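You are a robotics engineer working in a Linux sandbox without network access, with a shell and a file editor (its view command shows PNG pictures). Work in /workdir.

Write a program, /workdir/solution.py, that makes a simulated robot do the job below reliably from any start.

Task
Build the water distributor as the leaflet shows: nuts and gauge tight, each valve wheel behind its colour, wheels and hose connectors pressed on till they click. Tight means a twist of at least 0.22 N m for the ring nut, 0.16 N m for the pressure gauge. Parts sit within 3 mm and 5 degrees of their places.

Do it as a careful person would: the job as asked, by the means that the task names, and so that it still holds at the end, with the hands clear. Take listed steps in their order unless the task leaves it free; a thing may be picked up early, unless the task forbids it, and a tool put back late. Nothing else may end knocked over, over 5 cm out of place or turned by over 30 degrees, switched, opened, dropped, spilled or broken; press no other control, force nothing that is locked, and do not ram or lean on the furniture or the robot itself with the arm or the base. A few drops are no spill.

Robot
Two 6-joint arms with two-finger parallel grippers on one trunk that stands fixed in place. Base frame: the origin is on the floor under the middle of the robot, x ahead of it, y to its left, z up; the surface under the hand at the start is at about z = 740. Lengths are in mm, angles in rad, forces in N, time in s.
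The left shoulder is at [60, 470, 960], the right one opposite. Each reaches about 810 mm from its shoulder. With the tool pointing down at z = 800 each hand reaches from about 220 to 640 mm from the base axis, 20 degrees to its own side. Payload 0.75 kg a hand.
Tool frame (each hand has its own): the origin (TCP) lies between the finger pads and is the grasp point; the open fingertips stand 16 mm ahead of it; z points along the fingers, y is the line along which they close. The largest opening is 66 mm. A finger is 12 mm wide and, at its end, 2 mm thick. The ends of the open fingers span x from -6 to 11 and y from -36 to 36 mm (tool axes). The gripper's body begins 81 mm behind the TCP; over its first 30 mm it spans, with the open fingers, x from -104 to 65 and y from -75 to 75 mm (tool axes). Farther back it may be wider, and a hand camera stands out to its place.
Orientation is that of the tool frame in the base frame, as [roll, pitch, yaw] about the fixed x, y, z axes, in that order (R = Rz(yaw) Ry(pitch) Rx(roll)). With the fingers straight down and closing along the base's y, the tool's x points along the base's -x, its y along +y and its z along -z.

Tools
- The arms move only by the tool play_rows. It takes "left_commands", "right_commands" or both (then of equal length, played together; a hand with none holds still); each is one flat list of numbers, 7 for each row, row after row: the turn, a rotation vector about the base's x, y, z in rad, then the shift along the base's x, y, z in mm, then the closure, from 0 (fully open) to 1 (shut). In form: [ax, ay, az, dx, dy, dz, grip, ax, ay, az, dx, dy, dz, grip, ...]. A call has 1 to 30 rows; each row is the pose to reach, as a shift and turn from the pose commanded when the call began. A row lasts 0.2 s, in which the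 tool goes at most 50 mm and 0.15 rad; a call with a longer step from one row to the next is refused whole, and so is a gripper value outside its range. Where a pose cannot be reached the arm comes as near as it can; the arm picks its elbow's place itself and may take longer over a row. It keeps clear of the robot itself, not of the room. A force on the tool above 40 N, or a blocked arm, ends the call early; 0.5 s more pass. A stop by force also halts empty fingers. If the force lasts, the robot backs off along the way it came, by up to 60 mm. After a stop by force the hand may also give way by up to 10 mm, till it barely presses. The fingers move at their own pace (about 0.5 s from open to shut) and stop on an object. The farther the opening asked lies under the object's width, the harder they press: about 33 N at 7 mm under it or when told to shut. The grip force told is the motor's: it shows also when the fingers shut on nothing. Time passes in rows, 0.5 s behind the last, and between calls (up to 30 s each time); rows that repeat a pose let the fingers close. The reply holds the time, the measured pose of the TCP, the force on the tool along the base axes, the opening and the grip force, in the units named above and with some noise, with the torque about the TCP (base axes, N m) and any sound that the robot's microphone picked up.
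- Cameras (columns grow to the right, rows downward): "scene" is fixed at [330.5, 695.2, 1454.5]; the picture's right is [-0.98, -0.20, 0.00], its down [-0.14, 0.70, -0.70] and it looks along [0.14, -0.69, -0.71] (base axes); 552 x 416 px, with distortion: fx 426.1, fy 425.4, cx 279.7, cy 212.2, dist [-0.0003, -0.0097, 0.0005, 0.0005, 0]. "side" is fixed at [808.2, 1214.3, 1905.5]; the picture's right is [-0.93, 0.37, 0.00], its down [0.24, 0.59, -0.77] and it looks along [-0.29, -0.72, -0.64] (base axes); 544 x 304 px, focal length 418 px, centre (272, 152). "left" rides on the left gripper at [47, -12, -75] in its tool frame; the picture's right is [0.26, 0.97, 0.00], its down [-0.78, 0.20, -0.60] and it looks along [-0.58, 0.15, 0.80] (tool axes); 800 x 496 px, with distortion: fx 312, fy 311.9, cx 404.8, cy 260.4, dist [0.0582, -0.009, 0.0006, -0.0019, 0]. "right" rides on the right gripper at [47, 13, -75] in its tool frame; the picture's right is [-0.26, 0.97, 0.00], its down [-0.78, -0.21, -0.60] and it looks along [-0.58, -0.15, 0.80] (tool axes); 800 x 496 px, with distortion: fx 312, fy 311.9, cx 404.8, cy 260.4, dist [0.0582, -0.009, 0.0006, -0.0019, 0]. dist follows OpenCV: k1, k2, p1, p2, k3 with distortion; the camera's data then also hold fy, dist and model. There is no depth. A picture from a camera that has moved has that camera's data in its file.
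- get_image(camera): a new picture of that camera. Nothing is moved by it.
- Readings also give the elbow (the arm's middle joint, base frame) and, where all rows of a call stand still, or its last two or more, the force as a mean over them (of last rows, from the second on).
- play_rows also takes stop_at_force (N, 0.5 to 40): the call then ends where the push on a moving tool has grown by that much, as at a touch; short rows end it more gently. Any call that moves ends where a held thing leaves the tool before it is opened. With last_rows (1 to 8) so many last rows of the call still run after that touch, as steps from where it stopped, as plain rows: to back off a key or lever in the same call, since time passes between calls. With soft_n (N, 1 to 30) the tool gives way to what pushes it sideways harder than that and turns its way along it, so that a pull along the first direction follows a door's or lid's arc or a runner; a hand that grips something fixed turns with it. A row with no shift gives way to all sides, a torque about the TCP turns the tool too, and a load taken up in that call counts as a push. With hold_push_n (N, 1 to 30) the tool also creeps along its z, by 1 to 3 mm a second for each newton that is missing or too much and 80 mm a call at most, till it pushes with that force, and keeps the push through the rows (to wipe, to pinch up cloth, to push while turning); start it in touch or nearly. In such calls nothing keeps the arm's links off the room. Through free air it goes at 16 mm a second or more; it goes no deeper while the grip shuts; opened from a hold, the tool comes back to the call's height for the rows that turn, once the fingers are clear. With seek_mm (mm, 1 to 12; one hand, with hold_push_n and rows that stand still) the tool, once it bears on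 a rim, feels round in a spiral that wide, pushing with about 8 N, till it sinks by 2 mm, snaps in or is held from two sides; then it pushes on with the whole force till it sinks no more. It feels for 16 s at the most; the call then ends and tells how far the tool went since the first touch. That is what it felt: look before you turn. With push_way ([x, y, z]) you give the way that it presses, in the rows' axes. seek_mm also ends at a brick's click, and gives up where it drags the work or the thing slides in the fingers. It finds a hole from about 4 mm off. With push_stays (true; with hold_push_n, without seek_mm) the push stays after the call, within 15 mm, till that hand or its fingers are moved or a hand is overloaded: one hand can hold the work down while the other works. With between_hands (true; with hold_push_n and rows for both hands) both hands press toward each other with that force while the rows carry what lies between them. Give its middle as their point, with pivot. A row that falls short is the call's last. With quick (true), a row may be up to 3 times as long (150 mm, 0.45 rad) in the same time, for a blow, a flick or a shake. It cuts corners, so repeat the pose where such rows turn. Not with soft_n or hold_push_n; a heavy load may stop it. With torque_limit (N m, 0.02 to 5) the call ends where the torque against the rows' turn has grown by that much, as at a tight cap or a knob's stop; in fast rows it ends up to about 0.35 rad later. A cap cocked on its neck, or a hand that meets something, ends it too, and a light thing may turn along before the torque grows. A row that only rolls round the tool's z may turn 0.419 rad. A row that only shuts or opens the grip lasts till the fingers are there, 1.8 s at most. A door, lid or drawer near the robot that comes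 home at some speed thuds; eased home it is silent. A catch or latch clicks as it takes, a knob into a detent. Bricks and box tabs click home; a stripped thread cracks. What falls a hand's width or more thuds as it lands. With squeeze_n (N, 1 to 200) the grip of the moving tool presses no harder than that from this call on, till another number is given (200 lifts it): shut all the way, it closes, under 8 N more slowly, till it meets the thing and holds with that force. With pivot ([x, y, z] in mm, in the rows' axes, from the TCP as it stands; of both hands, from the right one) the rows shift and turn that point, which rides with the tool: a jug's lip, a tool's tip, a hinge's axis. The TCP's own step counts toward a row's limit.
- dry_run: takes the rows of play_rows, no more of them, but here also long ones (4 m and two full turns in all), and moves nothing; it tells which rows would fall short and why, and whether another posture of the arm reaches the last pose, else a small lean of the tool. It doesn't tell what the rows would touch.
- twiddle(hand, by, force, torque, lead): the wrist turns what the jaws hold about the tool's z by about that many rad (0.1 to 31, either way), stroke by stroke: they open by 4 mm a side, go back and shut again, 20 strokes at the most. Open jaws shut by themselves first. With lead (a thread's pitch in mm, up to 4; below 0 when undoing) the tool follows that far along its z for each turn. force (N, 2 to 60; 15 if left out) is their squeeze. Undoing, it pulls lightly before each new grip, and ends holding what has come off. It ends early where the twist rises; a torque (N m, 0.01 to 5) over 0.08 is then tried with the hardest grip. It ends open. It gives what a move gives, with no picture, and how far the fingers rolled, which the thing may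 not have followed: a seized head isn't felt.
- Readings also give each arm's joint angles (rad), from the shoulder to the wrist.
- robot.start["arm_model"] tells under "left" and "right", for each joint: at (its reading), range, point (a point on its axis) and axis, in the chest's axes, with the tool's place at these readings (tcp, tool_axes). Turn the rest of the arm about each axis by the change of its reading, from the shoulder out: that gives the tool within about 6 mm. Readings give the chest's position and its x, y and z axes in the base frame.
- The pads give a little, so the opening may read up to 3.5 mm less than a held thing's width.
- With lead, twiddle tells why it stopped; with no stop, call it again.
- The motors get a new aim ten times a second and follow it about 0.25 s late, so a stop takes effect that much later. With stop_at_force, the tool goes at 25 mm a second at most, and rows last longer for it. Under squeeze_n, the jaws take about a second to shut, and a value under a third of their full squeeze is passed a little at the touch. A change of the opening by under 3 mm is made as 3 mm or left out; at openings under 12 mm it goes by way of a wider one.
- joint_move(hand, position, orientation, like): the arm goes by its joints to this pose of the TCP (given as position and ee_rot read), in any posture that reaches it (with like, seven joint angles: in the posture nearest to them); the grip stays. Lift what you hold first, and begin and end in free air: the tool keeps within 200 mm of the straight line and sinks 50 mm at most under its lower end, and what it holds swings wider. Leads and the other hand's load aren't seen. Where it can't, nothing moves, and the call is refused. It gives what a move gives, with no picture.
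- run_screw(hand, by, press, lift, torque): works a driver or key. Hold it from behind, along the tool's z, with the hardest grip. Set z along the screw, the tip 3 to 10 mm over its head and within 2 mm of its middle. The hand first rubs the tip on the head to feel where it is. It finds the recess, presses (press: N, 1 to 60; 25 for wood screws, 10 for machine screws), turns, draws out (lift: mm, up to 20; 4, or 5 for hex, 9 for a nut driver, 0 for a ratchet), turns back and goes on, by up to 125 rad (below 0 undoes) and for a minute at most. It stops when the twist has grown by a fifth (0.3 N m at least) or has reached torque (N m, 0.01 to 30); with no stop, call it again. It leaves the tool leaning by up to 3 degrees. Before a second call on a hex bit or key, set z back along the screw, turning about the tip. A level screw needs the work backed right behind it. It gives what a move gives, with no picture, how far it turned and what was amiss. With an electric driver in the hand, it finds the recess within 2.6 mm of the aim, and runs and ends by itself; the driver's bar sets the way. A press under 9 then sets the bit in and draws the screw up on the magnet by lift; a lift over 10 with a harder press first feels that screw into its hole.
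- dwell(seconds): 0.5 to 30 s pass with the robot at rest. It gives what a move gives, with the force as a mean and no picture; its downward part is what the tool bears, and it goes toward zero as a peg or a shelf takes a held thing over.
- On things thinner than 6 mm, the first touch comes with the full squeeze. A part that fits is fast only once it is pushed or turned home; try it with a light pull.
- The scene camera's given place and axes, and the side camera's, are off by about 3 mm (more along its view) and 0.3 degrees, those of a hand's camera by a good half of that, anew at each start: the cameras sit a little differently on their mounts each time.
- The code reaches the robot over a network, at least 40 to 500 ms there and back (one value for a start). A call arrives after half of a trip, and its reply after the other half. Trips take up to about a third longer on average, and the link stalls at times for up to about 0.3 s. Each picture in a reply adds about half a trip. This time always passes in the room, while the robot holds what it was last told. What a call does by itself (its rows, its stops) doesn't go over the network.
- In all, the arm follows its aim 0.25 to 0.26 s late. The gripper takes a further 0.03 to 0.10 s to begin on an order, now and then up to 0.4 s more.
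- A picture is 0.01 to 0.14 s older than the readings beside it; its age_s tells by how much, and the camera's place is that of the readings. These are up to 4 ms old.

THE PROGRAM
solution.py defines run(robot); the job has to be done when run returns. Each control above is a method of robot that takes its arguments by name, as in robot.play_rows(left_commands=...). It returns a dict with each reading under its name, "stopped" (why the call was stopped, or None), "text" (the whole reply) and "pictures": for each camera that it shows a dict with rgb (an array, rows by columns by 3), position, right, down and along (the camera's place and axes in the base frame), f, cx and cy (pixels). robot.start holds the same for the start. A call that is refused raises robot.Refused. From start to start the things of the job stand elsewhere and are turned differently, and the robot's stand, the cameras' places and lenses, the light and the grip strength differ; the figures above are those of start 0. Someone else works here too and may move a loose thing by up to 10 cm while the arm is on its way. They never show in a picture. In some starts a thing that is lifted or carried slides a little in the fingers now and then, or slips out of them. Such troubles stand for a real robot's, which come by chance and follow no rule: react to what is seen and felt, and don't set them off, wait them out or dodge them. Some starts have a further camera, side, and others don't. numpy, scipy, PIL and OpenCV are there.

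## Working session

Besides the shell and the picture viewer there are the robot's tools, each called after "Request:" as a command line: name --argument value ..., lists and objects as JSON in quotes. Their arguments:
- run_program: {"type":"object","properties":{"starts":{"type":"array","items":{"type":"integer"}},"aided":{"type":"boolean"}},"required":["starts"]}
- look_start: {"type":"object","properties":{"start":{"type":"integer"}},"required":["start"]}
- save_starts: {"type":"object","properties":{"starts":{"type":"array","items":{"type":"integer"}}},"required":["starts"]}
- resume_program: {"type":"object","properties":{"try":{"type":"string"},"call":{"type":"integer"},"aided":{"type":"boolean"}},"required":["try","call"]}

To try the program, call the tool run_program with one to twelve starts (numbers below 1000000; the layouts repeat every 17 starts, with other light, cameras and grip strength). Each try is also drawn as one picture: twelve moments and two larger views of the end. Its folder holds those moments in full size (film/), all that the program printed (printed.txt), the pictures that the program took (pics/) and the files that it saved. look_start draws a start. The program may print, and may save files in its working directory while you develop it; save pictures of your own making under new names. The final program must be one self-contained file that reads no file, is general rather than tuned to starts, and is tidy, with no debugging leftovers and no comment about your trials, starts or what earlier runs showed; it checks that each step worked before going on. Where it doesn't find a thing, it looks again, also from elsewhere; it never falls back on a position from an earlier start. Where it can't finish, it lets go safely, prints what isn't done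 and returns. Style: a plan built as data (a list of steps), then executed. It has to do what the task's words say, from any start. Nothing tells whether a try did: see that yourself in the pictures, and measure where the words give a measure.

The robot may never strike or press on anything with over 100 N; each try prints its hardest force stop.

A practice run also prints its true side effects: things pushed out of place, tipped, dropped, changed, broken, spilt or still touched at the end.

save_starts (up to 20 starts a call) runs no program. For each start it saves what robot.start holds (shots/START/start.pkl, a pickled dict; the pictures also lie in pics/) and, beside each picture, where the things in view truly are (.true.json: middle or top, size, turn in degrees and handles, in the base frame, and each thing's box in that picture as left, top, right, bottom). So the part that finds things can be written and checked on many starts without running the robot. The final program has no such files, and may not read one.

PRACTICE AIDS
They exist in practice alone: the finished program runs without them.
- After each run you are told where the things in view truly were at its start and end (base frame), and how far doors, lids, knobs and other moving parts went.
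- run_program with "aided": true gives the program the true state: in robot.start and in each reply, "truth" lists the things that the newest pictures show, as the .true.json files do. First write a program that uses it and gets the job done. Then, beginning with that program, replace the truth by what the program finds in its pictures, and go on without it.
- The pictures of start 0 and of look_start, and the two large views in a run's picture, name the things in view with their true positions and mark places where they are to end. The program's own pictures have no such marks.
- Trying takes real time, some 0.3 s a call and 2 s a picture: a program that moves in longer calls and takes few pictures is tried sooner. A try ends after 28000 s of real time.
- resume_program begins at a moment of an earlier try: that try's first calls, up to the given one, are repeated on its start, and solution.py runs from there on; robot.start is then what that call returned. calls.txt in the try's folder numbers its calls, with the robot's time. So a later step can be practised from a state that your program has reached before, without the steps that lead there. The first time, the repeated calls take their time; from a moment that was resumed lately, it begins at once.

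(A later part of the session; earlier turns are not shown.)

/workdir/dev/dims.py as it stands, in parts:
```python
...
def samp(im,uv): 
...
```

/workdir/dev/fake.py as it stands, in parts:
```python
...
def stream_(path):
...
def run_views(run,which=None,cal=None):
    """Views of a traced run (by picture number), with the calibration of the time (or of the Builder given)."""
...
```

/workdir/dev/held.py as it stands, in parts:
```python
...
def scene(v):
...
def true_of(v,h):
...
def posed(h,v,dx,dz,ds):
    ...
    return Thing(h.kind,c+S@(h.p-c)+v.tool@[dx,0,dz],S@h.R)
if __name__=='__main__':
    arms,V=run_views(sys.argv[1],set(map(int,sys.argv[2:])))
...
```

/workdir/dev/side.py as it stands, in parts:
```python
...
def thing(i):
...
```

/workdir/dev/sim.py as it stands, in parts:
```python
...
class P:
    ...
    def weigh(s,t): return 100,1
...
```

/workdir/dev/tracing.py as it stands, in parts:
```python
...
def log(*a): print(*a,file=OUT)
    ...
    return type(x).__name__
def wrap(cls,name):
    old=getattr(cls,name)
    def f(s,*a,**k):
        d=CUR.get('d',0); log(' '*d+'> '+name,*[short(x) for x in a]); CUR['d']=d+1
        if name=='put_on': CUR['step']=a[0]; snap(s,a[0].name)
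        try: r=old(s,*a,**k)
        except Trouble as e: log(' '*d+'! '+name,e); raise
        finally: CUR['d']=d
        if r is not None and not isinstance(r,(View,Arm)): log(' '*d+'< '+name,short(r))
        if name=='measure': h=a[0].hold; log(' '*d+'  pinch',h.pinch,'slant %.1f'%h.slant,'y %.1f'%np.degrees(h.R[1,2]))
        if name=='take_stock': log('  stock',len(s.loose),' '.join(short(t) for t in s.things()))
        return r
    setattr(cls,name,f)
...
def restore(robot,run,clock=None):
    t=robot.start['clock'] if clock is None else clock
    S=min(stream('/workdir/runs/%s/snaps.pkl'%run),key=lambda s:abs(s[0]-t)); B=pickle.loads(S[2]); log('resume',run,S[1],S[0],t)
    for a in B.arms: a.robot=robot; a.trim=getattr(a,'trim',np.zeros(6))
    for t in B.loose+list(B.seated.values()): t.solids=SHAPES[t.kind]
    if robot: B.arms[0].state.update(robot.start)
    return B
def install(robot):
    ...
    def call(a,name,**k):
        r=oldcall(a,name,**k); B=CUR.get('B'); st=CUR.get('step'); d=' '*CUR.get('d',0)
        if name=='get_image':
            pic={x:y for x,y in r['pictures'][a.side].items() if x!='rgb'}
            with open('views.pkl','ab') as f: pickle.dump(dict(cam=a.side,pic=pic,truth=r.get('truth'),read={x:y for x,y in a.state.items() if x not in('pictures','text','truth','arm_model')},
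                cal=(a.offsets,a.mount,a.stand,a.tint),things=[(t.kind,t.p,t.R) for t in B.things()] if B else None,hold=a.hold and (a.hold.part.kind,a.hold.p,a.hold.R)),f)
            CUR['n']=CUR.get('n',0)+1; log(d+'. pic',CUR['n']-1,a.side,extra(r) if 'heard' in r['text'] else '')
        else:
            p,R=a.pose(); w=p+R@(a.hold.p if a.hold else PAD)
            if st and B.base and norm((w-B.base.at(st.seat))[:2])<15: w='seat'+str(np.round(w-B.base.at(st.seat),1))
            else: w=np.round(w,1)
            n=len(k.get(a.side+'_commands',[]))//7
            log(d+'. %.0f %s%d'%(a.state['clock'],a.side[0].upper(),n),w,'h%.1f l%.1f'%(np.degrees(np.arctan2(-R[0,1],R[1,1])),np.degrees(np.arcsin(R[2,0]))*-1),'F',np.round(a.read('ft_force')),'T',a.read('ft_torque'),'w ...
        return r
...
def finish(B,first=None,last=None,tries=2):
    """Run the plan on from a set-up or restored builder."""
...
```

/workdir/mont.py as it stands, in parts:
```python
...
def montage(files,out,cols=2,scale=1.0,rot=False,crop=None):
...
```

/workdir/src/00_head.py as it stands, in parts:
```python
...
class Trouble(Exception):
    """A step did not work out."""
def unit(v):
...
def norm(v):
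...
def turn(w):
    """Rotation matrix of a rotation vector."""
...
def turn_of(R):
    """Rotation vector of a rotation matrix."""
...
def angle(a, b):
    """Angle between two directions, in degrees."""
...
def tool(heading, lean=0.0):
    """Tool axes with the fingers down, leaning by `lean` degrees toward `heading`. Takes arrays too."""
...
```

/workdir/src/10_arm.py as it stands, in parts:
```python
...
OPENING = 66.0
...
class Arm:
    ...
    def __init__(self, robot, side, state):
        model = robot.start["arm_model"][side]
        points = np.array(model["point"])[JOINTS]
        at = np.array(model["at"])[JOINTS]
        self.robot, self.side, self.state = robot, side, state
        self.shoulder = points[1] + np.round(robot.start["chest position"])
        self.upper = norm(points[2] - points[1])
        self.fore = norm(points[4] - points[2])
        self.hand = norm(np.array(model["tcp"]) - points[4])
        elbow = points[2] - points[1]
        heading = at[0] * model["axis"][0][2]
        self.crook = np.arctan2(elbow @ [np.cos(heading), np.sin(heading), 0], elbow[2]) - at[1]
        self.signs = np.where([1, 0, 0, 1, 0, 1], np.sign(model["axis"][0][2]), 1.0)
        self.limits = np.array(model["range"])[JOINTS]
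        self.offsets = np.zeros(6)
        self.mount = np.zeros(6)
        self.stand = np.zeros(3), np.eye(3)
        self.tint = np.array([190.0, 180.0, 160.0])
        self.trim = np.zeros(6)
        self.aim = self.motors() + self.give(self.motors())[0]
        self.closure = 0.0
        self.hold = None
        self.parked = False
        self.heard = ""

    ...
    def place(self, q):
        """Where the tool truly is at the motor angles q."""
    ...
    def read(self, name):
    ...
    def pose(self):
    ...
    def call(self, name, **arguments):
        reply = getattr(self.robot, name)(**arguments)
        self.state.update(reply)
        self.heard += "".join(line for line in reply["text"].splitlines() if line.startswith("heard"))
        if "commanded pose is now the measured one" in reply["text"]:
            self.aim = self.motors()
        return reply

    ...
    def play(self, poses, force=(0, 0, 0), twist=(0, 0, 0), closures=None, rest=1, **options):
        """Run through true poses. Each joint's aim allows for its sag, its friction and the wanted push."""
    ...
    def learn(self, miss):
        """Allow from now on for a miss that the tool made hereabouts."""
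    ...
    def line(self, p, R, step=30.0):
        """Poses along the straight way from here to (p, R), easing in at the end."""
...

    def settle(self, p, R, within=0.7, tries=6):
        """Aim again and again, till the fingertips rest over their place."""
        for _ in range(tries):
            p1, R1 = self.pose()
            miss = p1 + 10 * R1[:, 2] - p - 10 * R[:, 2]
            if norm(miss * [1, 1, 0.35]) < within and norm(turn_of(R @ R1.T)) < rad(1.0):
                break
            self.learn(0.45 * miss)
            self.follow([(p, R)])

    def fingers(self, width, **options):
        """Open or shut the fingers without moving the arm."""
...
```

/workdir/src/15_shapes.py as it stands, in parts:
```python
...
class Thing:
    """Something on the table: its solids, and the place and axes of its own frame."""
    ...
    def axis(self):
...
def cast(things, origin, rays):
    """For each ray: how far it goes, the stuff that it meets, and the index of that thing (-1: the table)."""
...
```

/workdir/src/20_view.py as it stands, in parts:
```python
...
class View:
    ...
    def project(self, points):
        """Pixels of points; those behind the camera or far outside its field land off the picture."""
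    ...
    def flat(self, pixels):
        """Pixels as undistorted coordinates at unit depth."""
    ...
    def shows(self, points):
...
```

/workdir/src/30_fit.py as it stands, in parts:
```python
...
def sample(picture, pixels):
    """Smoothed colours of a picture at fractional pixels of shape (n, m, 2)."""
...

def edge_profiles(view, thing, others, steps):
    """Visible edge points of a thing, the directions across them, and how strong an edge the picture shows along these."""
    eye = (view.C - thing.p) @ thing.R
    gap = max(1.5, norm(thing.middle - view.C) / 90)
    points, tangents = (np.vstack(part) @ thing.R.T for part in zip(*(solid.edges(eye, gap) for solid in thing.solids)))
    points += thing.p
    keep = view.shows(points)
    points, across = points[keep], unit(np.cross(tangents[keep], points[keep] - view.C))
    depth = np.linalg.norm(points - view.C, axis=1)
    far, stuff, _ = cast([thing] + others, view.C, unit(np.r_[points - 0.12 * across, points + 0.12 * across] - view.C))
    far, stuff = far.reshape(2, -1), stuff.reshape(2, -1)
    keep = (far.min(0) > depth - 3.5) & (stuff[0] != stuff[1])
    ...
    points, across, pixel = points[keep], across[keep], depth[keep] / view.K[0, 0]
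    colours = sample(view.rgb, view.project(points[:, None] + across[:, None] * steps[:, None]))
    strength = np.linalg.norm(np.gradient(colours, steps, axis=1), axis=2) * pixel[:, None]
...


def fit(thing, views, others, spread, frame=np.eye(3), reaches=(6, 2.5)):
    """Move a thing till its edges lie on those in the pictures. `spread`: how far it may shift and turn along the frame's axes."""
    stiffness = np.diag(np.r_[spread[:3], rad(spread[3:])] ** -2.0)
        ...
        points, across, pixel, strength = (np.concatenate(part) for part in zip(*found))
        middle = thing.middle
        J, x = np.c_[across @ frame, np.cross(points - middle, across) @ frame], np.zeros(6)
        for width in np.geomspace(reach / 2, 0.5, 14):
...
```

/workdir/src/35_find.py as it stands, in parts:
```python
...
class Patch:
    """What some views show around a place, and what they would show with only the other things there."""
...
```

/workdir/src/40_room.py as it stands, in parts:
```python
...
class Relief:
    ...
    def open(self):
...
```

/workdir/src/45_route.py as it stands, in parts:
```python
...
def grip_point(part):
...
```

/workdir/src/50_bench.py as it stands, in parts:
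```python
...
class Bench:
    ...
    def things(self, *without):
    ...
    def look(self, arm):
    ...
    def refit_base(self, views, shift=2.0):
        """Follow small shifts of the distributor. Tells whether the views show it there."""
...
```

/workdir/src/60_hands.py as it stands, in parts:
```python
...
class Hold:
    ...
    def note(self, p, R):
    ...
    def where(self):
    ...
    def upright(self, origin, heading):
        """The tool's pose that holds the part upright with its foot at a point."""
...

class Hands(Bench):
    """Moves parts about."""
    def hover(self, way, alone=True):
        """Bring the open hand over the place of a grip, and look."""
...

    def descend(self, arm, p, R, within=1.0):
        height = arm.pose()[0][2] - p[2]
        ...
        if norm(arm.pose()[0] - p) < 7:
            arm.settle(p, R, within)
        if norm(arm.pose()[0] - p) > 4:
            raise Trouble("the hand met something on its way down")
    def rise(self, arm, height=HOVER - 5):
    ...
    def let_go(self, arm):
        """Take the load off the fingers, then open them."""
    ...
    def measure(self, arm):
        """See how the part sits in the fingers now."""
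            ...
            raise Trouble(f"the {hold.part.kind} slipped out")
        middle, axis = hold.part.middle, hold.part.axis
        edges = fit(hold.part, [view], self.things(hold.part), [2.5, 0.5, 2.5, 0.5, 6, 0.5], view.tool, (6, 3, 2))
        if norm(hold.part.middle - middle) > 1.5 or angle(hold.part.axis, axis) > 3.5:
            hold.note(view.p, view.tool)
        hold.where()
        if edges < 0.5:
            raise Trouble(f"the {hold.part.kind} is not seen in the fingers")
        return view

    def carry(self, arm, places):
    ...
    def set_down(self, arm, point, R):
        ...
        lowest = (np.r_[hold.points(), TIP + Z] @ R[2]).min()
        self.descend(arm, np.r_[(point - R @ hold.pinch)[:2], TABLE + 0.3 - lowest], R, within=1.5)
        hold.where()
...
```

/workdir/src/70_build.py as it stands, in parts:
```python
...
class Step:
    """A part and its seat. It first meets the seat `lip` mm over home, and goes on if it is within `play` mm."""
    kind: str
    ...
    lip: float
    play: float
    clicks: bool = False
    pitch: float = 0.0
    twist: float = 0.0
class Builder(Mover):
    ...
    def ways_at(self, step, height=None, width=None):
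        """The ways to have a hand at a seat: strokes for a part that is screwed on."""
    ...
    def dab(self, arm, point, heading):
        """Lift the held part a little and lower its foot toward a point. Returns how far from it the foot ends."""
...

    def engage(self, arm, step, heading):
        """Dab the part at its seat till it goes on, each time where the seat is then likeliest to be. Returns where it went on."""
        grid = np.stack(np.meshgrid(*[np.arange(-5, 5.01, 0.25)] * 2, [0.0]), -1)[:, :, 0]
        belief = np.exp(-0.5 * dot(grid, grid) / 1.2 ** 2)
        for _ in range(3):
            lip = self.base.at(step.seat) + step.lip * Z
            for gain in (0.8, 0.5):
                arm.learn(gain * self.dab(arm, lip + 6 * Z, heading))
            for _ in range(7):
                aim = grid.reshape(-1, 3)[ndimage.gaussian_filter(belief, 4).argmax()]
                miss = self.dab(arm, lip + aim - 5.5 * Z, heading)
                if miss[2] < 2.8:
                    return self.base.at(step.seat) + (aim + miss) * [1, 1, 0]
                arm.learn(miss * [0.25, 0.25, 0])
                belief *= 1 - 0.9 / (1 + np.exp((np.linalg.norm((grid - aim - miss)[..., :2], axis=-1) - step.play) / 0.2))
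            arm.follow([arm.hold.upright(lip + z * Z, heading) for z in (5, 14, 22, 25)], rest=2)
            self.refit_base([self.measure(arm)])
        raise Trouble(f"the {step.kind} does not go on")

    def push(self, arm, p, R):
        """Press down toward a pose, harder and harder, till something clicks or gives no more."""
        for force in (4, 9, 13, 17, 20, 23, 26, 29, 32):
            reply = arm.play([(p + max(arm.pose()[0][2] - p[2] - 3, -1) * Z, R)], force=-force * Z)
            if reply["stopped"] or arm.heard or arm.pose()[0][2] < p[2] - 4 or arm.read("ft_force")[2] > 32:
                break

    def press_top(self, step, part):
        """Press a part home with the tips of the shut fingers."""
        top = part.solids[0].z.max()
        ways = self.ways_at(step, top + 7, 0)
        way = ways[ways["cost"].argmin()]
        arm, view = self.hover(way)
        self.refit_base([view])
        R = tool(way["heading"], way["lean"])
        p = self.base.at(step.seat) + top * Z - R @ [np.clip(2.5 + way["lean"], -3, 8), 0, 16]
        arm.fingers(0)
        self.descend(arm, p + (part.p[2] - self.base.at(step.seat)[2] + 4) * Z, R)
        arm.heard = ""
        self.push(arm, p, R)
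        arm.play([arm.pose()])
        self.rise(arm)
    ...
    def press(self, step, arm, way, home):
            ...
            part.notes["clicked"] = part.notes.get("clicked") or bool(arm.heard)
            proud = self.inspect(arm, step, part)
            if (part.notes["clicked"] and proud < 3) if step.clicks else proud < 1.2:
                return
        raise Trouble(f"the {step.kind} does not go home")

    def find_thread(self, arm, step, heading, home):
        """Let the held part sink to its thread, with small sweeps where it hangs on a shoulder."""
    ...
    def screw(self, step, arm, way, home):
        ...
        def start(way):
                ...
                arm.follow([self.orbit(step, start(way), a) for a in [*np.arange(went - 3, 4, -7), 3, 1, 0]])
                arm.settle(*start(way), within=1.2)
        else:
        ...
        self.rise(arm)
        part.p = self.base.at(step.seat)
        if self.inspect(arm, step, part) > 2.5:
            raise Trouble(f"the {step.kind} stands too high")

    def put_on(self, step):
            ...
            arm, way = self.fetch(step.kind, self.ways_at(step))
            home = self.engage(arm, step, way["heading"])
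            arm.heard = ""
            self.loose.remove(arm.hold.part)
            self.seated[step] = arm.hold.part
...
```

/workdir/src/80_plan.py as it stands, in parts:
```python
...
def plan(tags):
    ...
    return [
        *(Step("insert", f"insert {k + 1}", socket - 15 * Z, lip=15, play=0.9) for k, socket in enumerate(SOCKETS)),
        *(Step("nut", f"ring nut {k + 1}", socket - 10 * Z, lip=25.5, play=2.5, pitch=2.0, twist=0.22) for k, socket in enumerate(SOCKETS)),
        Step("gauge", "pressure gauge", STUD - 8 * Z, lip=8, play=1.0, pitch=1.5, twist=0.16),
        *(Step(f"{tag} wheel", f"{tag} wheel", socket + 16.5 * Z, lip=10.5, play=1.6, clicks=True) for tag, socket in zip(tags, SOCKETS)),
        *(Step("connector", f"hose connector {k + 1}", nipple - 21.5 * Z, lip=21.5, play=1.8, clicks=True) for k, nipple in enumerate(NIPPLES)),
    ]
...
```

```bash
cd /workdir && python3 - <<'E'
import re
def sub(f,a,b):
    s=open(f).read(); assert s.count(a)==1,(f,a,s.count(a)); open(f,'w').write(s.replace(a,b))
sub('src/10_arm.py','''    def settle(self, p, R, within=0.7, tries=6):
        """Aim again and again, till the fingertips rest over their place."""
        for _ in range(tries):''','''    def settle(self, p, R, within=1.8):
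        """Aim again, till the fingertips rest over their place."""
        for _ in range(4):''')
sub('src/10_arm.py','''            if norm(miss * [1, 1, 0.35]) < within and norm(turn_of(R @ R1.T)) < rad(1.0):
                break
            self.learn(0.45 * miss)
''','''            if norm(miss * [1, 1, 0.7]) < within:
                break
''')
sub('src/30_fit.py','''reaches=(6, 2.5)):
    """Move a thing till its edges lie on those in the pictures. `spread`: how far it may shift and turn along the frame's axes."""''','''reaches=(6, 2.5), pivot=None):
    """Move a thing till its edges lie on those in the pictures. `spread`: how far it may shift and turn along the frame's axes."""''')
sub('src/30_fit.py','''        middle = thing.middle
''','''        middle = thing.middle if pivot is None else thing.at(pivot)
''')
sub('src/60_hands.py','''        middle, axis = hold.part.middle, hold.part.axis
        edges = fit(hold.part, [view], self.things(hold.part), [2.5, 0.5, 2.5, 0.5, 6, 0.5], view.tool, (6, 3, 2))
        if norm(hold.part.middle - middle) > 1.5 or angle(hold.part.axis, axis) > 3.5:
            hold.note(view.p, view.tool)
        hold.where()
        if edges < 0.5:
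            raise Trouble(f"the {hold.part.kind} is not seen in the fingers")
        return view
''','''        seen = in_fingers(hold.part, view, self.things(hold.part))
        if not seen:
            raise Trouble(f"the {hold.part.kind} is not seen in the fingers")
        hold.part.p, hold.part.R = seen.p, seen.R
        hold.note(view.p, view.tool)
        return view
''')
sub('src/60_hands.py','''class Hands(Bench):''','''def in_fingers(part, view, others):
    """A held part as a view shows it: it may have slid along its axis and swung between the pads. None if it is not seen."""
    patch, hinge, grip = Patch([view], part.middle, 34, others), view.tool[:, 1], GRIPS[part.kind][0] * Z
    guesses = []
    for slide, swing in itertools.product(np.arange(-9, 7, 3), np.arange(-24, 25, 6)):
        R = turn(rad(swing) * hinge) @ part.R
        guess = Thing(part.kind, grip_point(part) - R @ (grip - slide * Z), R)
        guesses.append((patch.weigh(guess)[0] * (1 - abs(slide) / 100 - abs(swing) / 200), guess))
    guesses = [Thing(part.kind, part.p, part.R)] + [guess for _, guess in sorted(guesses, key=lambda g: -g[0])[:3]]
    rated = []
    for guess, bonus in zip(guesses, (1.1, 1, 1, 1)):
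        frame = np.stack([unit(np.cross(hinge, guess.axis)), hinge, guess.axis], 1)
        edges = fit(guess, [view], others, [0.12, 0.1, 0.7, 0.1, 1.5, 0.01], frame, (2.5, 2), grip)
        gain, agree = patch.weigh(guess)
        if edges > 0.5 and agree > 0.6:
            rated.append((bonus * edges * gain, guess))
    return max(rated, key=lambda r: r[0], default=(0, None))[1]


class Hands(Bench):''')
sub('src/60_hands.py','def descend(self, arm, p, R, within=1.0):','def descend(self, arm, p, R):')
sub('src/60_hands.py','arm.settle(p, R, within)','arm.settle(p, R)')
sub('src/60_hands.py','''        if norm(arm.pose()[0] - p) > 4:''','''        if norm(arm.pose()[0] - p) > 4.5:''')
sub('src/60_hands.py',', R, within=1.5)',', R)')
sub('src/70_build.py','arm.settle(*start(way), within=1.2)','arm.settle(*start(way))')
E
cat > dev/held2.py <<'E'
import sys; sys.path.insert(0,'/workdir/dev')
from held import *
for run in sys.argv[1:]:
    which={i for i,e in enumerate(stream_('/workdir/runs/%s/views.pkl'%run)) if e['hold']}
    arms,V=run_views(run,which)
    for v in V:
        h,T=scene(v); t=true_of(v,h); t0=time.process_time(); g=in_fingers(h,v,T)
        if g is None: print(v.n,h.kind,'not seen',t); continue
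        print(v.n,h.kind,'true tilt',t and t['tilt'],'was %.1f'%angle(h.axis,Z),'now %.1f'%angle(g.axis,Z),'swing %.1f'%(np.degrees(turn_of(g.R@h.R.T))@v.tool[:,1]),'d',(grip_point(g)-grip_point(h))@v.tool,'mid-true',t and g.middle-t['centre'],'%.2fs'%(time.process_time()-t0))
E
python3 dev/held2.py 035_start5 032_start5
```

```text
1 insert true tilt 1 was 0.4 now 0.4 swing -0.0 d [ 0.01  0.03 -0.04] mid-true [-1.68  1.73  0.27] 0.07s
6 insert true tilt 3 was 0.5 now 1.6 swing -1.3 d [-0.07  0.07 -0.23] mid-true [-0.43  1.13 -1.35] 0.05s
9 insert true tilt 1 was 0.5 now 3.5 swing -3.4 d [0.28 0.09 0.72] mid-true [ 0.1   1.56 -1.56] 0.06s
10 insert true tilt 13 was 0.5 now 15.2 swing 15.7 d [ 0.79 -0.01  1.31] mid-true [ 0.63  1.   -0.83] 0.06s
11 insert true tilt 14 was 0.2 now 16.5 swing 16.4 d [ 0.62 -0.01  1.09] mid-true [ 0.84  0.49 -1.27] 0.06s
12 insert true tilt 12 was 1.7 now 12.2 swing 13.8 d [0.97 0.04 1.92] mid-true [ 0.25  0.69 -2.06] 0.06s
13 insert true tilt 13 was 1.3 now 12.5 swing 13.7 d [1.   0.06 1.98] mid-true [ 1.12  0.69 -2.59] 0.06s
14 insert true tilt 12 was 2.4 now 3.1 swing -0.6 d [-0.14 -0.01 -0.44] mid-true [-3.97  3.68  1.17] 0.05s
31 insert true tilt 0 was 0.2 now 0.4 swing -0.2 d [0.01 0.03 0.39] mid-true [-1.56  1.14  0.34] 0.05s
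32 insert true tilt 4 was 0.2 now 0.0 swing 0.2 d [ 0.02  0.02 -0.08] mid-true [-1.21  1.17  0.54] 0.06s
33 insert true tilt 7 was 0.7 now 0.6 swing -0.1 d [ 0.41  0.01 -2.81] mid-true [-1.47  1.27  3.97] 0.06s
34 insert true tilt 7 was 0.8 now 1.0 swing 0.2 d [ 0.01  0.01 -0.1 ] mid-true [-1.81  0.77  1.82] 0.06s
35 insert true tilt 6 was 0.4 now 4.9 swing 4.7 d [-0.02  0.01 -0.25] mid-true [-0.95  1.62  0.98] 0.05s
36 insert true tilt 7 was 1.5 now 3.4 swing 1.9 d [ 0.01 -0.03  0.28] mid-true [-2.97  1.71  2.3 ] 0.05s
68 insert true tilt 0 was 0.5 now 0.2 swing 0.3 d [0.01 0.01 0.43] mid-true [-1.34  1.63  1.63] 0.05s
69 insert true tilt 2 was 0.1 now 1.0 swing 0.9 d [0.02 0.02 0.35] mid-true [-2.23  1.87  3.7 ] 0.05s
70 insert true tilt 8 was 0.7 now 0.5 swing -0.3 d [-0.    0.   -0.11] mid-true [-1.18  0.94  3.15] 0.05s
71 insert true tilt 9 was 0.4 now 5.4 swing 5.1 d [-0.02 -0.02  0.15] mid-true [-1.81  1.51  3.16] 0.05s
72 insert true tilt 6 was 0.3 now 5.5 swing 5.2 d [-0.02 -0.01  0.04] mid-true [-1.95  0.51  3.66] 0.05s
73 insert true tilt 8 was 0.3 now 6.2 swing 6.0 d [-0.11 -0.06  3.85] mid-true [-3.11  1.3   1.64] 0.05s
```

```bash
cd /workdir && python3 dev/show.py 032_start5 31:32:15 32:32:15 33:32:15 -n && cp tmp/a.png tmp/b.png && python3 dev/show.py 035_start5 1:32:15 6:32:15 14:32:15 -n && python3 -c "
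import cv2,numpy as np
cv2.imwrite('tmp/a.png',np.vstack([cv2.imread('tmp/b.png'),cv2.imread('tmp/a.png')]))"
```

```text
(no output)
```

View /workdir/tmp/a.png

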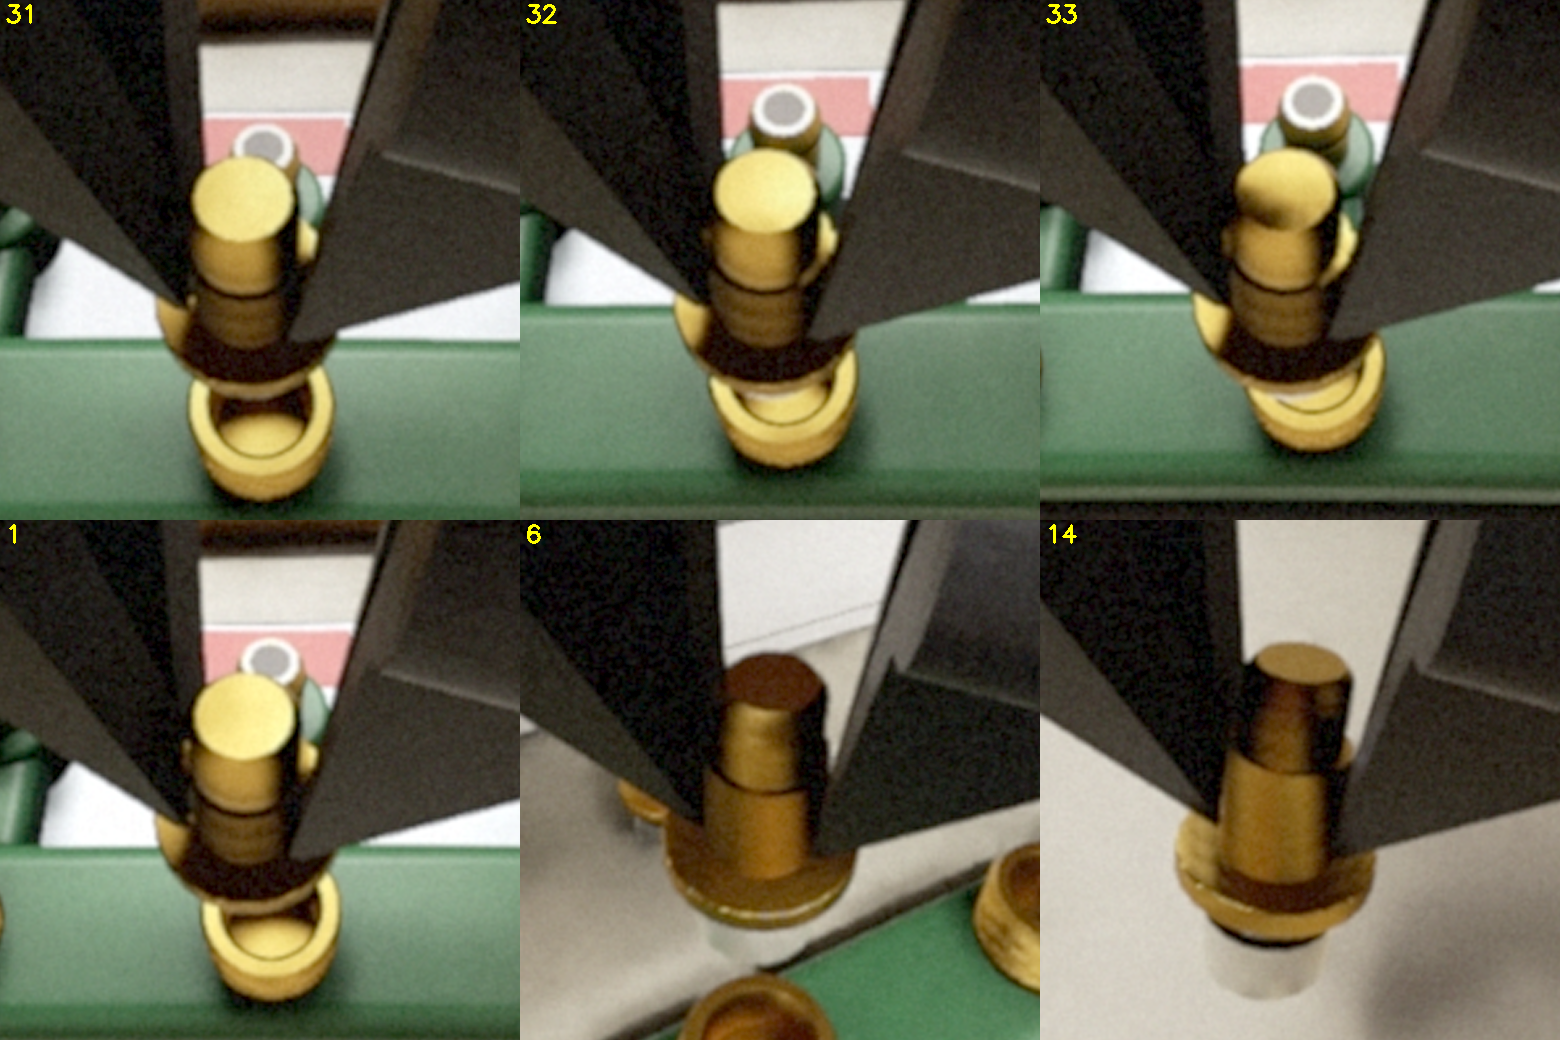

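```bash
cd /workdir && cat > dev/held3.py <<'E'
import sys; sys.path.insert(0,'/workdir/dev')
from held import *
from plot import *
def prof(view,thing,others,steps,mode):
    eye=(view.C-thing.p)@thing.R
    points,tangents=(np.vstack(part)@thing.R.T for part in zip(*(s.edges(eye,1.0) for s in thing.solids)))
    points+=thing.p; keep=view.shows(points)
    points,across=points[keep],unit(np.cross(tangents[keep],points[keep]-view.C)); depth=np.linalg.norm(points-view.C,axis=1)
    far,stuff,_=cast([thing]+others,view.C,unit(np.r_[points-.12*across,points+.12*across]-view.C)); far,stuff=far.reshape(2,-1),stuff.reshape(2,-1)
    keep=(far.min(0)>depth-1.5)
    if mode==0: keep&=stuff[0]!=stuff[1]
    return points[keep],across[keep],unit(np.cross(across[keep],points[keep]-view.C)),depth[keep]/view.K[0,0]
def landscape(v,h,T,mode,slides,swings):
    im=cv2.GaussianBlur(np.sqrt(v.rgb.astype(np.float32))*16,(0,0),.8)
    gx,gy=cv2.Sobel(im,-1,1,0)/8,cv2.Sobel(im,-1,0,1)/8
    hinge=v.tool[:,1]; grip=GRIPS[h.kind][0]*Z; S=np.zeros((len(swings),len(slides)))
    for i,sw in enumerate(swings):
        R=turn(rad(sw)*hinge)@h.R; g=Thing(h.kind,grip_point(h)-R@grip,R)
        P,A,Tn,px=prof(v,g,T,None,mode)
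        Q=P[None]+slides[:,None,None]*g.axis; uv=v.project(Q); n=unit(v.project(Q+.3*A)-uv)
        tg=unit(v.project(Q+.3*Tn)-uv); n=np.stack([-tg[...,1],tg[...,0]],-1)
        a,b=samp(gx,uv),samp(gy,uv)
        along=np.linalg.norm(a*n[...,:1]+b*n[...,1:],axis=-1); side=np.linalg.norm(a*tg[...,:1]+b*tg[...,1:],axis=-1)
        e=np.maximum(along-side,0); S[i]=(e/(e+G0)).mean(1)
    return S
G0=12
if __name__=='__main__':
  ims=[]
  for run,groups in (('035_start5',[[1],[6],[9,10,11,12,13,14]]),('032_start5',[[31,32,33,35,36],[68,69,70,72]])):
    for grp in groups:
        arms,V=run_views(run,set(grp)); hold=V[0].e['hold']
        for v in V:
            h0,T=scene(v); v.e['hold']=hold; h,_=scene(v); t=true_of(v,h); out=[]
            slides,swings=np.arange(-8,8.1,.5),np.arange(-20,20.1,1)
            for mode in (0,1):
                S=landscape(v,h,T,mode,slides,swings); i,j=np.unravel_index(S.argmax(),S.shape)
                M=S.copy(); M[max(i-4,0):i+5,max(j-4,0):j+5]=0
                out.append('swing %3.0f slide %4.1f s %.2f (2nd %.2f) tilt %4.1f'%(swings[i],slides[j],S.max(),M.max(),angle(turn(rad(swings[i])*v.tool[:,1])@h.axis,Z)))
            ims.append(cv2.applyColorMap(cv2.resize(np.uint8(255*(S-S.min())/np.ptp(S)),None,fx=6,fy=6,interpolation=0),cv2.COLORMAP_JET))
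            print(v.n,'true',t and t['tilt'],'was %4.1f'%angle(h.axis,Z),'|',' | '.join(out))
  montage(ims,'/workdir/tmp/a.png',6)
E
sed -i '/^from plot/d' dev/held3.py; python3 dev/held3.py
```

```text
1 true 1 was  0.4 | swing   1 slide  1.0 s 0.70 (2nd 0.70) tilt  1.4 | swing  -1 slide  0.5 s 0.59 (2nd 0.51) tilt  0.6
6 true 3 was  0.5 | swing  -2 slide  0.0 s 0.67 (2nd 0.60) tilt  2.2 | swing  -2 slide  0.5 s 0.52 (2nd 0.42) tilt  2.2
9 true 1 was  0.5 | swing  -1 slide  0.0 s 0.63 (2nd 0.58) tilt  1.2 | swing  -1 slide  0.0 s 0.53 (2nd 0.49) tilt  1.2
10 true 13 was 13.6 | swing  -2 slide  0.0 s 0.69 (2nd 0.59) tilt 11.6 | swing   0 slide  0.5 s 0.55 (2nd 0.45) tilt 13.6
11 true 14 was 14.2 | swing   3 slide  0.5 s 0.64 (2nd 0.59) tilt 17.2 | swing   2 slide  0.0 s 0.51 (2nd 0.44) tilt 16.2
12 true 12 was 12.4 | swing  -1 slide  0.0 s 0.68 (2nd 0.57) tilt 11.4 | swing   1 slide  0.5 s 0.53 (2nd 0.49) tilt 13.4
13 true 13 was 12.8 | swing   0 slide  0.0 s 0.66 (2nd 0.58) tilt 12.8 | swing   1 slide  0.5 s 0.53 (2nd 0.48) tilt 13.8
14 true 12 was 11.6 | swing   0 slide  0.5 s 0.64 (2nd 0.55) tilt 11.6 | swing   0 slide  0.5 s 0.55 (2nd 0.45) tilt 11.6
31 true 0 was  0.2 | swing   1 slide -1.0 s 0.72 (2nd 0.66) tilt  0.8 | swing  -1 slide -0.5 s 0.59 (2nd 0.48) tilt  1.2
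32 true 4 was  2.4 | swing   1 slide  0.0 s 0.60 (2nd 0.53) tilt  3.4 | swing   0 slide  0.5 s 0.59 (2nd 0.49) tilt  2.4
33 true 7 was  5.0 | swing   0 slide  0.0 s 0.61 (2nd 0.59) tilt  5.0 | swing   1 slide  0.0 s 0.60 (2nd 0.53) tilt  6.0
35 true 6 was  3.5 | swing   4 slide  3.5 s 0.59 (2nd 0.57) tilt  7.4 | swing   1 slide  0.5 s 0.57 (2nd 0.51) tilt  4.5
36 true 7 was  4.6 | swing   1 slide  0.0 s 0.74 (2nd 0.61) tilt  5.6 | swing   2 slide  0.0 s 0.48 (2nd 0.41) tilt  6.6
68 true 0 was  0.5 | swing   1 slide  3.5 s 0.63 (2nd 0.61) tilt  0.5 | swing   0 slide -1.5 s 0.50 (2nd 0.48) tilt  0.5
69 true 2 was  0.8 | swing   1 slide -1.5 s 0.58 (2nd 0.56) tilt  0.2 | swing   1 slide -1.0 s 0.55 (2nd 0.45) tilt  0.2
70 true 8 was  3.4 | swing   2 slide -0.5 s 0.64 (2nd 0.60) tilt  5.4 | swing   2 slide -0.5 s 0.59 (2nd 0.47) tilt  5.4
72 true 6 was  3.1 | swing   1 slide -2.0 s 0.60 (2nd 0.57) tilt  4.1 | swing   2 slide -2.0 s 0.59 (2nd 0.49) tilt  5.1
```

```bash
cd /workdir && python3 - <<'E'
def sub(f,a,b):
    s=open(f).read(); assert s.count(a)==1,(f,a,s.count(a)); open(f,'w').write(s.replace(a,b))
s=open('src/30_fit.py').read()
a=s.index('def edge_profiles'); b=s.index('    colours = sample(')
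s=s[:a]+'''def visible_edges(view, thing, others, creases=False):
    """Points on a thing's outline (or on its creases too) that a view shows, the directions across them, and the size of a pixel there."""
    eye = (view.C - thing.p) @ thing.R
    gap = max(1.2, norm(thing.middle - view.C) / 90)
    points, tangents = (np.vstack(part) @ thing.R.T for part in zip(*(solid.edges(eye, gap) for solid in thing.solids)))
    points += thing.p
    keep = view.shows(points)
    points, across = points[keep], unit(np.cross(tangents[keep], points[keep] - view.C))
    depth = np.linalg.norm(points - view.C, axis=1)
    far, stuff, _ = cast([thing] + others, view.C, unit(np.r_[points - 0.12 * across, points + 0.12 * across] - view.C))
    far, stuff = far.reshape(2, -1), stuff.reshape(2, -1)
    keep = far.min(0) > depth - 1.5 if creases else (far.min(0) > depth - 3.5) & (stuff[0] != stuff[1])
    return points[keep], across[keep], depth[keep] / view.K[0, 0]


def edge_profiles(view, thing, others, steps):
    """The visible edges of a thing, and how strong an edge the picture shows at these steps across them."""
    points, across, pixel = visible_edges(view, thing, others)
    if len(points) < 5:
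        return None
'''+s[b:]
s=s.replace(', pivot=None','').replace('thing.middle if pivot is None else thing.at(pivot)','thing.middle')
s+='''

def edge_match(view, thing, others, shifts):
    """For each of these shifts of a thing: how well the picture shows edges that run like its own."""
    points, across, pixel = visible_edges(view, thing, others, creases=True)
    if len(points) < 10:
        return np.zeros(len(shifts))
    steps = np.stack([across, np.cross(across, unit(points - view.C))], 1) * pixel[:, None, None]
    places = (points[:, None] + np.concatenate([steps, -steps], 1)).reshape(-1, 3)
    colours = np.sqrt(sample(view.rgb, view.project(places + shifts[:, None]))).reshape(len(shifts), -1, 2, 2, 3)
    change = np.linalg.norm(colours[:, :, 0] - colours[:, :, 1], axis=-1)
    sharp = np.maximum(change[..., 0] - change[..., 1], 0)
    return (sharp / (sharp + 1.5)).mean(1)
'''
open('src/30_fit.py','w').write(s)
s=open('src/60_hands.py').read()
a=s.index('def in_fingers'); b=s.index('class Hands')
s=s[:a]+'''def in_fingers(part, view, others):
    """A held part as a view shows it: it may have swung between the pads, and slid along its axis."""
    def moved(swing, slide=0.0):
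        R = turn(rad(swing) * view.tool[:, 1]) @ part.R
        return Thing(part.kind, grip_point(part) + (slide - GRIPS[part.kind][0]) * R[:, 2], R)

    swings, slides = np.arange(-24, 25, 1.5), np.arange(-10, 7.1, 0.5)
    match = np.array([edge_match(view, guess, others, slides[:, None] * guess.axis) for guess in map(moved, swings)])
    match *= 1 - 0.03 * np.log1p((swings[:, None] / 3) ** 2) - 0.03 * np.log1p((slides / 1.5) ** 2)
    peaks = ndimage.label(match >= 0.95 * match.max())[0]
    row, column = ndimage.center_of_mass(match - 0.94 * match.max(), peaks, peaks.flat[match.argmax()])
    return moved(np.interp(row, range(len(swings)), swings), np.interp(column, range(len(slides)), slides))


'''+s[b:]
open('src/60_hands.py','w').write(s)
sub('src/60_hands.py','''        seen = in_fingers(hold.part, view, self.things(hold.part))
        if not seen:
''','''        others = self.things(hold.part)
        seen = in_fingers(hold.part, view, others)
        if Patch([view], seen.middle, 30, others).weigh(seen)[1] < 0.6:
''')
E
cat > dev/held4.py <<'E'
import sys; sys.path.insert(0,'/workdir/dev')
from held import *
rng=np.random.default_rng(0)
for run,groups in (('035_start5',[[1],[6],[9,10,11,12,13,14]]),('032_start5',[[31,32,33,35,36],[68,69,70,72]])):
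    for grp in groups:
        arms,V=run_views(run,set(grp)); hold=V[0].e['hold']
        for v in V:
            h0,T=scene(v); v.e['hold']=hold; h,_=scene(v); t=true_of(v,h); out=[]; t0=time.process_time()
            for sw,sl in ((0,0),(8,0),(-8,0),(0,4),(15,3),(-15,5),(4,2)):
                g=posed(h,v,0,0,sw); g.p=g.p+sl*g.axis; g=in_fingers(g,v,T)
                out.append('%4.1f/%4.1f'%(angle(g.axis,Z),(grip_point(g)-grip_point(h))@h.axis))
            print(v.n,'true',t and t['tilt'],'was %4.1f'%angle(h.axis,Z),'|',' '.join(out),'%.2f'%Patch([v],g.middle,30,T).weigh(g)[1],'%.2fs'%((time.process_time()-t0)/7))
E
python3 dev/held4.py
```

```text
1 true 1 was  0.4 |  0.4/ 0.4  0.2/ 0.3  0.6/ 0.4  0.1/ 0.3  1.1/-1.3  2.6/ 3.6  0.1/ 0.1 0.91 0.17s
6 true 3 was  0.5 |  1.5/ 0.2  1.8/ 0.2  2.0/ 0.2  1.5/ 0.1  0.9/-0.6  3.0/ 1.5  1.4/-0.0 0.84 0.19s
9 true 1 was  0.5 |  0.5/ 0.2  0.5/ 0.2  0.7/ 0.1  0.5/ 0.2  0.9/-0.4  2.2/ 1.0  0.5/ 0.1 0.86 0.21s
10 true 13 was 13.6 | 14.3/ 0.5 14.3/ 0.5 13.9/ 0.5 13.9/ 0.5 14.8/-0.1 12.1/ 1.3 14.1/ 0.5 0.88 0.21s
11 true 14 was 14.2 | 15.6/ 0.3 16.7/ 0.3 15.7/ 0.3 15.9/ 0.5 17.6/-0.1 14.5/ 1.3 16.6/ 0.2 0.87 0.21s
12 true 12 was 12.4 | 12.5/ 0.3 12.9/ 0.3 11.8/ 0.2 13.1/ 0.3 14.5/-0.1 10.3/ 0.9 13.4/ 0.3 0.86 0.23s
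13 true 13 was 12.8 | 13.0/ 0.3 13.6/ 0.3 12.7/ 0.3 13.5/ 0.4 14.9/-0.2 11.2/ 1.1 13.8/ 0.3 0.87 0.22s
14 true 12 was 11.6 | 12.1/ 0.5 12.1/ 0.5 11.8/ 0.5 11.6/ 0.5 12.6/-0.1 10.1/ 1.3 12.0/ 0.4 0.91 0.19s
31 true 0 was  0.2 |  0.8/-0.6  0.6/-0.6  0.9/-0.6  0.5/-0.7  0.7/-2.3  2.8/ 2.7  0.0/-0.9 0.91 0.17s
32 true 4 was  2.4 |  2.4/ 0.3  2.6/ 0.4  2.5/ 0.3  2.4/ 0.4  3.9/-1.1  0.5/ 3.7  2.7/ 0.1 0.95 0.18s
33 true 7 was  5.0 |  5.6/ 0.2  6.1/ 0.1  5.5/ 0.2  5.6/ 0.3  7.1/-1.2  3.3/ 3.6  6.2/-0.1 0.93 0.18s
35 true 6 was  3.5 |  4.1/ 0.7  4.0/ 0.7  3.9/ 0.6  3.8/ 0.8  5.0/-0.8  1.9/ 3.9  4.5/ 0.7 0.95 0.19s
36 true 7 was  4.6 |  6.2/ 0.2  6.7/ 0.2  6.3/ 0.1  6.1/ 0.7  6.9/-1.3  3.5/ 3.5  6.7/ 0.2 0.92 0.15s
68 true 0 was  0.5 |  0.3/-1.2  3.3/ 0.4  0.3/-1.2  0.5/-1.2  4.0/-0.8  4.6/ 2.3  3.0/ 0.5 0.83 0.17s
69 true 2 was  0.8 |  0.7/-1.2  0.7/-1.1  0.2/-1.2  0.7/-0.9  1.3/-2.5  0.8/ 2.1  0.8/-1.3 0.91 0.18s
70 true 8 was  3.4 |  5.4/-0.4  6.1/-0.5  5.3/-0.4  5.4/-0.2  6.9/-1.8  3.8/ 2.8  6.2/-0.7 0.93 0.19s
72 true 6 was  3.1 |  4.6/-2.2  4.9/-2.0  4.4/-2.0  4.6/-1.8  6.2/-3.3  2.1/ 1.3  4.9/-2.2 0.95 0.18s
```

```bash
cd /workdir && python3 - <<'E'
def sub(f,a,b):
    s=open(f).read(); assert s.count(a)==1,(f,a,s.count(a)); open(f,'w').write(s.replace(a,b))
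f='src/70_build.py'
s=open(f).read()
a=s.index('    def engage('); b=s.index('    def find_thread(')
s=s[:a]+'''    def engage(self, arm, step, heading):
        """Dab the part at its seat till it goes on, each time where the seat is then likeliest to be. Returns its home there."""
        grid = np.stack(np.meshgrid(*[np.arange(-5, 5.01, 0.25)] * 2, [0.0]), -1)[:, :, 0]
        belief = np.exp(-0.5 * dot(grid, grid) / 1.2 ** 2)
        for _ in range(3):
            lip = self.base.at(step.seat) + step.lip * Z
            stalls = [lip[2]]
            for gain in (0.8, 0.5):
                arm.learn(gain * self.dab(arm, lip + 6 * Z, heading))
            for _ in range(8):
                aim = grid.reshape(-1, 3)[ndimage.gaussian_filter(belief, 4).argmax()]
                miss = self.dab(arm, lip + aim - 5.5 * Z, heading)
                foot, rim = arm.hold.where(), np.percentile(stalls, 60)
                if foot[2] < rim - 0.9:
                    arm.play([arm.hold.upright(np.r_[foot[:2], rim - z], heading) for z in (6.5, 8)], force=-3 * Z)
                    foot = arm.hold.where()
                if foot[2] < rim - step.sinks:
                    return np.r_[foot[:2], self.base.at(step.seat)[2]]
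                stalls.append(foot[2])
                arm.learn(miss * [0.25, 0.25, 0])
                belief *= 1 - 0.9 / (1 + np.exp((np.linalg.norm((grid + lip - foot)[..., :2], axis=-1) - step.play) / 0.2))
            arm.play([arm.hold.upright(lip + z * Z, heading) for z in (5, 14, 22, 25)], rest=2)
            self.refit_base([self.measure(arm)])
        raise Trouble(f"the {step.kind} does not go on")

    def push(self, arm, p, R):
        """Press down toward a pose, harder and harder, till something clicks or gives no more. Returns the way that is left."""
        for force in (4, 9, 13, 17, 20, 23, 26, 29, 32):
            if arm.clicked or arm.pose()[0][2] < p[2] - 4 or arm.read("ft_force")[2] > 32:
                break
            if arm.play([(p + max(arm.pose()[0][2] - p[2] - 3, -1) * Z, R)], force=-force * Z)["stopped"]:
                break
        return arm.pose()[0][2] - p[2]

    def press_top(self, step, part):
        """Press a part home with the tips of the shut fingers. Returns the arm and how far the part stays over home."""
        top = part.solids[0].z.max()
        ways = self.ways_at(step, top + 7, 0)
        way = ways[ways["cost"].argmin()]
        arm, view = self.hover(way)
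        self.refit_base([view])
        R = tool(way["heading"], way["lean"])
        p = self.base.at(step.seat) + top * Z - R @ [np.clip(2.5 + way["lean"], -3, 8), 0, 16]
        arm.fingers(0)
        self.descend(arm, p + (step.lip + 3) * Z, R)
        arm.clicked = False
        arm.play([(p + z * Z, R) for z in np.linspace(step.lip + 3, 0, 6)])
        proud = self.push(arm, p, R)
        arm.play([arm.pose()])
        self.rise(arm)
        return arm, proud

    def inspect(self, arm, step, part):
        """See that a part is on its seat. Returns about how far it stands over home."""
        arm.fingers(OPENING)
        view = self.look(arm)
        self.refit_base([view])
        seat, others = self.base.at(step.seat), self.things(part)
        patch = Patch([view], seat + 15 * Z, 36, others)
        part.R = np.eye(3)
        part.p = max((seat + z * Z for z in np.arange(0, step.lip, 3)), key=lambda p: patch.weigh(Thing(part.kind, p, part.R))[0] * (1 - norm(p - seat) / 150))
        gain, agree = patch.weigh(part)
        if gain < 0 or agree < 0.6:
            raise Trouble(f"the {step.kind} is not on its seat")
        return part.p[2] - seat[2]

    def press(self, step, arm, way, home):
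        """Press a part home: first in the grip that brought it, then from above."""
        part = self.seated[step]
        for _ in range(4):
            if arm and arm.hold:
                proud = self.push(arm, *arm.hold.upright(home, way["heading"]))
                home = arm.clicked if step.clicks else proud < 0.7
                arm.hold.where()
                self.let_go(arm)
                self.rise(arm)
            else:
                arm, proud = self.press_top(step, part)
                home = arm.clicked or proud < 1.5
            self.inspect(arm, step, part)
            if home:
                part.p = self.base.at(step.seat)
                return
        raise Trouble(f"the {step.kind} does not go home")

'''+s[b:]
s=s.replace('''    """A part and its seat. It first meets the seat `lip` mm over home, and goes on if it is within `play` mm."""''','''    """A part and its seat. It meets the seat `lip` mm over home and, if it is within `play` mm, sinks on by more than `sinks` mm."""''').replace('''    play: float
''','''    play: float
    sinks: float
''').replace('''            home = self.engage(arm, step, way["heading"])
            arm.heard = ""
''','''            arm.clicked = False
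            home = self.engage(arm, step, way["heading"])
''').replace('''        part.p = self.base.at(step.seat)
        if self.inspect(arm, step, part) > 2.5:
            raise Trouble(f"the {step.kind} stands too high")
''','''        self.inspect(arm, step, part)
        part.p = self.base.at(step.seat)
''')
open(f,'w').write(s)
sub('src/10_arm.py','self.heard = ""','self.clicked = False')
sub('src/10_arm.py','''self.heard += "".join(line for line in reply["text"].splitlines() if line.startswith("heard"))''','''self.clicked |= any(line.startswith("heard") and ("snap" in line or "click" in line) for line in reply["text"].splitlines())''')
f='src/80_plan.py'
sub(f,'lip=15, play=0.9','lip=15, play=0.9, sinks=2.8')
sub(f,'lip=25.5, play=2.5','lip=25.5, play=2.5, sinks=5')
sub(f,'lip=8, play=1.0','lip=8, play=1.0, sinks=2.3')
sub(f,'lip=10.5, play=1.6','lip=10.5, play=1.6, sinks=4.5')
sub(f,'lip=21.5, play=1.8','lip=21.5, play=1.8, sinks=5')
sub('dev/tracing.py',"a.trim=getattr(a,'trim',np.zeros(6))","a.trim=getattr(a,'trim',np.zeros(6)); a.clicked=False")
sub('dev/tracing.py',"""        if name=='measure': h=a[0].hold; log(' '*d+'  pinch',h.pinch,'slant %.1f'%h.slant,'y %.1f'%np.degrees(h.R[1,2]))""",
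"""        if name=='measure': h=a[0].hold; log(' '*d+'  pinch',h.pinch,'slant %.1f'%h.slant,'tilt %.1f'%angle(h.part.axis,Z),truth_near(h.part))
        if name=='inspect': log(' '*d+'  seated',truth_near(a[2]))""")
sub('dev/tracing.py',"def wrap(cls,name):","""def truth_near(part):
    T=CUR.get('truth') or []; key=part.kind.split()[0]
    c=sorted((norm(np.array(t['centre'])-part.middle),t['centre'],t['tilt']) for t in T if key in t['name'])
    return 'TRUE %s tilt %s (off %s)'%(c[0][1],c[0][2],np.round(np.array(c[0][1])-part.middle,1)) if c and c[0][0]<40 else ''
def wrap(cls,name):""")
sub('dev/tracing.py',"            pic={x:y for x,y in r['pictures']","            CUR['truth']=r.get('truth'); pic={x:y for x,y in r['pictures']")
E
cat > solution.py <<'E'
import sys; sys.path.insert(0,'/workdir/dev')
from tracing import *
def run(robot):
    install(robot); B=restore(robot,'032_start5'); finish(B,tries=1)
E
```

```text
(no output)
```

Request:
resume_program --try "032_start5" --call 63 --aided true

```text
start 5: the program ran to its end; ended at 292 s after 67 calls; force stops 0; side effects: none; picture: runs/037_start5/film.png
truly, at the start (base frame, mm): water distributor middle [444.0, 48.0, 767.0], turned -91.0 degrees; valve insert middle [429.0, 484.0, 761.0], turned 47.0 degrees; valve insert middle [567.0, 24.0, 761.0], turned 123.0 degrees; valve insert middle [265.0, 235.0, 761.0], turned 138.0 degrees; valve insert middle [427.0, 263.0, 761.0], turned 41.0 degrees; ring nut middle [313.0, 19.0, 747.0], turned 46.0 degrees; ring nut middle [296.0, -45.0, 747.0], turned -83.0 degrees; ring nut middle [399.0, -173.0, 747.0], turned -109.0 degrees; ring nut middle [305.0, -141.0, 747.0], turned -57.0 degrees; pressure gauge middle [298.0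, 315.0, 755.0], turned -59.0 degrees; red valve wheel middle [500.0, 386.0, 749.0], turned -59.0 degrees; blue valve wheel middle [373.0, 304.0, 749.0], turned 6.0 degrees; yellow valve wheel middle [519.0, 287.0, 749.0], turned -117.0 degrees; white valve wheel middle [309.0, 389.0, 749.0], turned -74.0 degrees; hose connector middle [550.0, -69.0, 762.0], turned -85.0 degrees; hose connector middle [361.0, -295.0, 762.0], turned -74.0 degrees
truly, at the end (base frame, mm): water distributor middle [444.0, 48.0, 767.0], turned -91.0 degrees; valve insert middle [477.0, 49.0, 800.0], turned -73.0 degrees; valve insert middle [567.0, 24.0, 761.0], turned 123.0 degrees; valve insert middle [479.0, 114.0, 800.0], turned -60.0 degrees; valve insert middle [427.0, 262.0, 761.0], turned 40.0 degrees; ring nut middle [313.0, 19.0, 747.0], turned 46.0 degrees; ring nut middle [296.0, -45.0, 747.0], turned -83.0 degrees; ring nut middle [399.0, -173.0, 747.0], turned -109.0 degrees; ring nut middle [305.0, -141.0, 747.0], turned -57.0 degrees; pressure gauge middle [298.0, 315.0, 755.0], turned -59.0 degrees; red valve wheel middle [500.0, 386.0, 749.0], turned -59.0 degrees; blue valve wheel middle [373.0, 304.0, 749.0], turned 6.0 degrees; yellow valve wheel middle [519.0, 287.0, 749.0], turned -117.0 degrees; white valve wheel middle [309.0, 389.0, 749.0], turned -74.0 degrees; hose connector middle [550.0, -69.0, 762.0], turned -85.0 degrees; hose connector middle [361.0, -295.0, 762.0], turned -74.0 degrees
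insert 3: the fingers did not shut on what they should
STOP insert 3 failed 1 times
done 2 cpu 3
```

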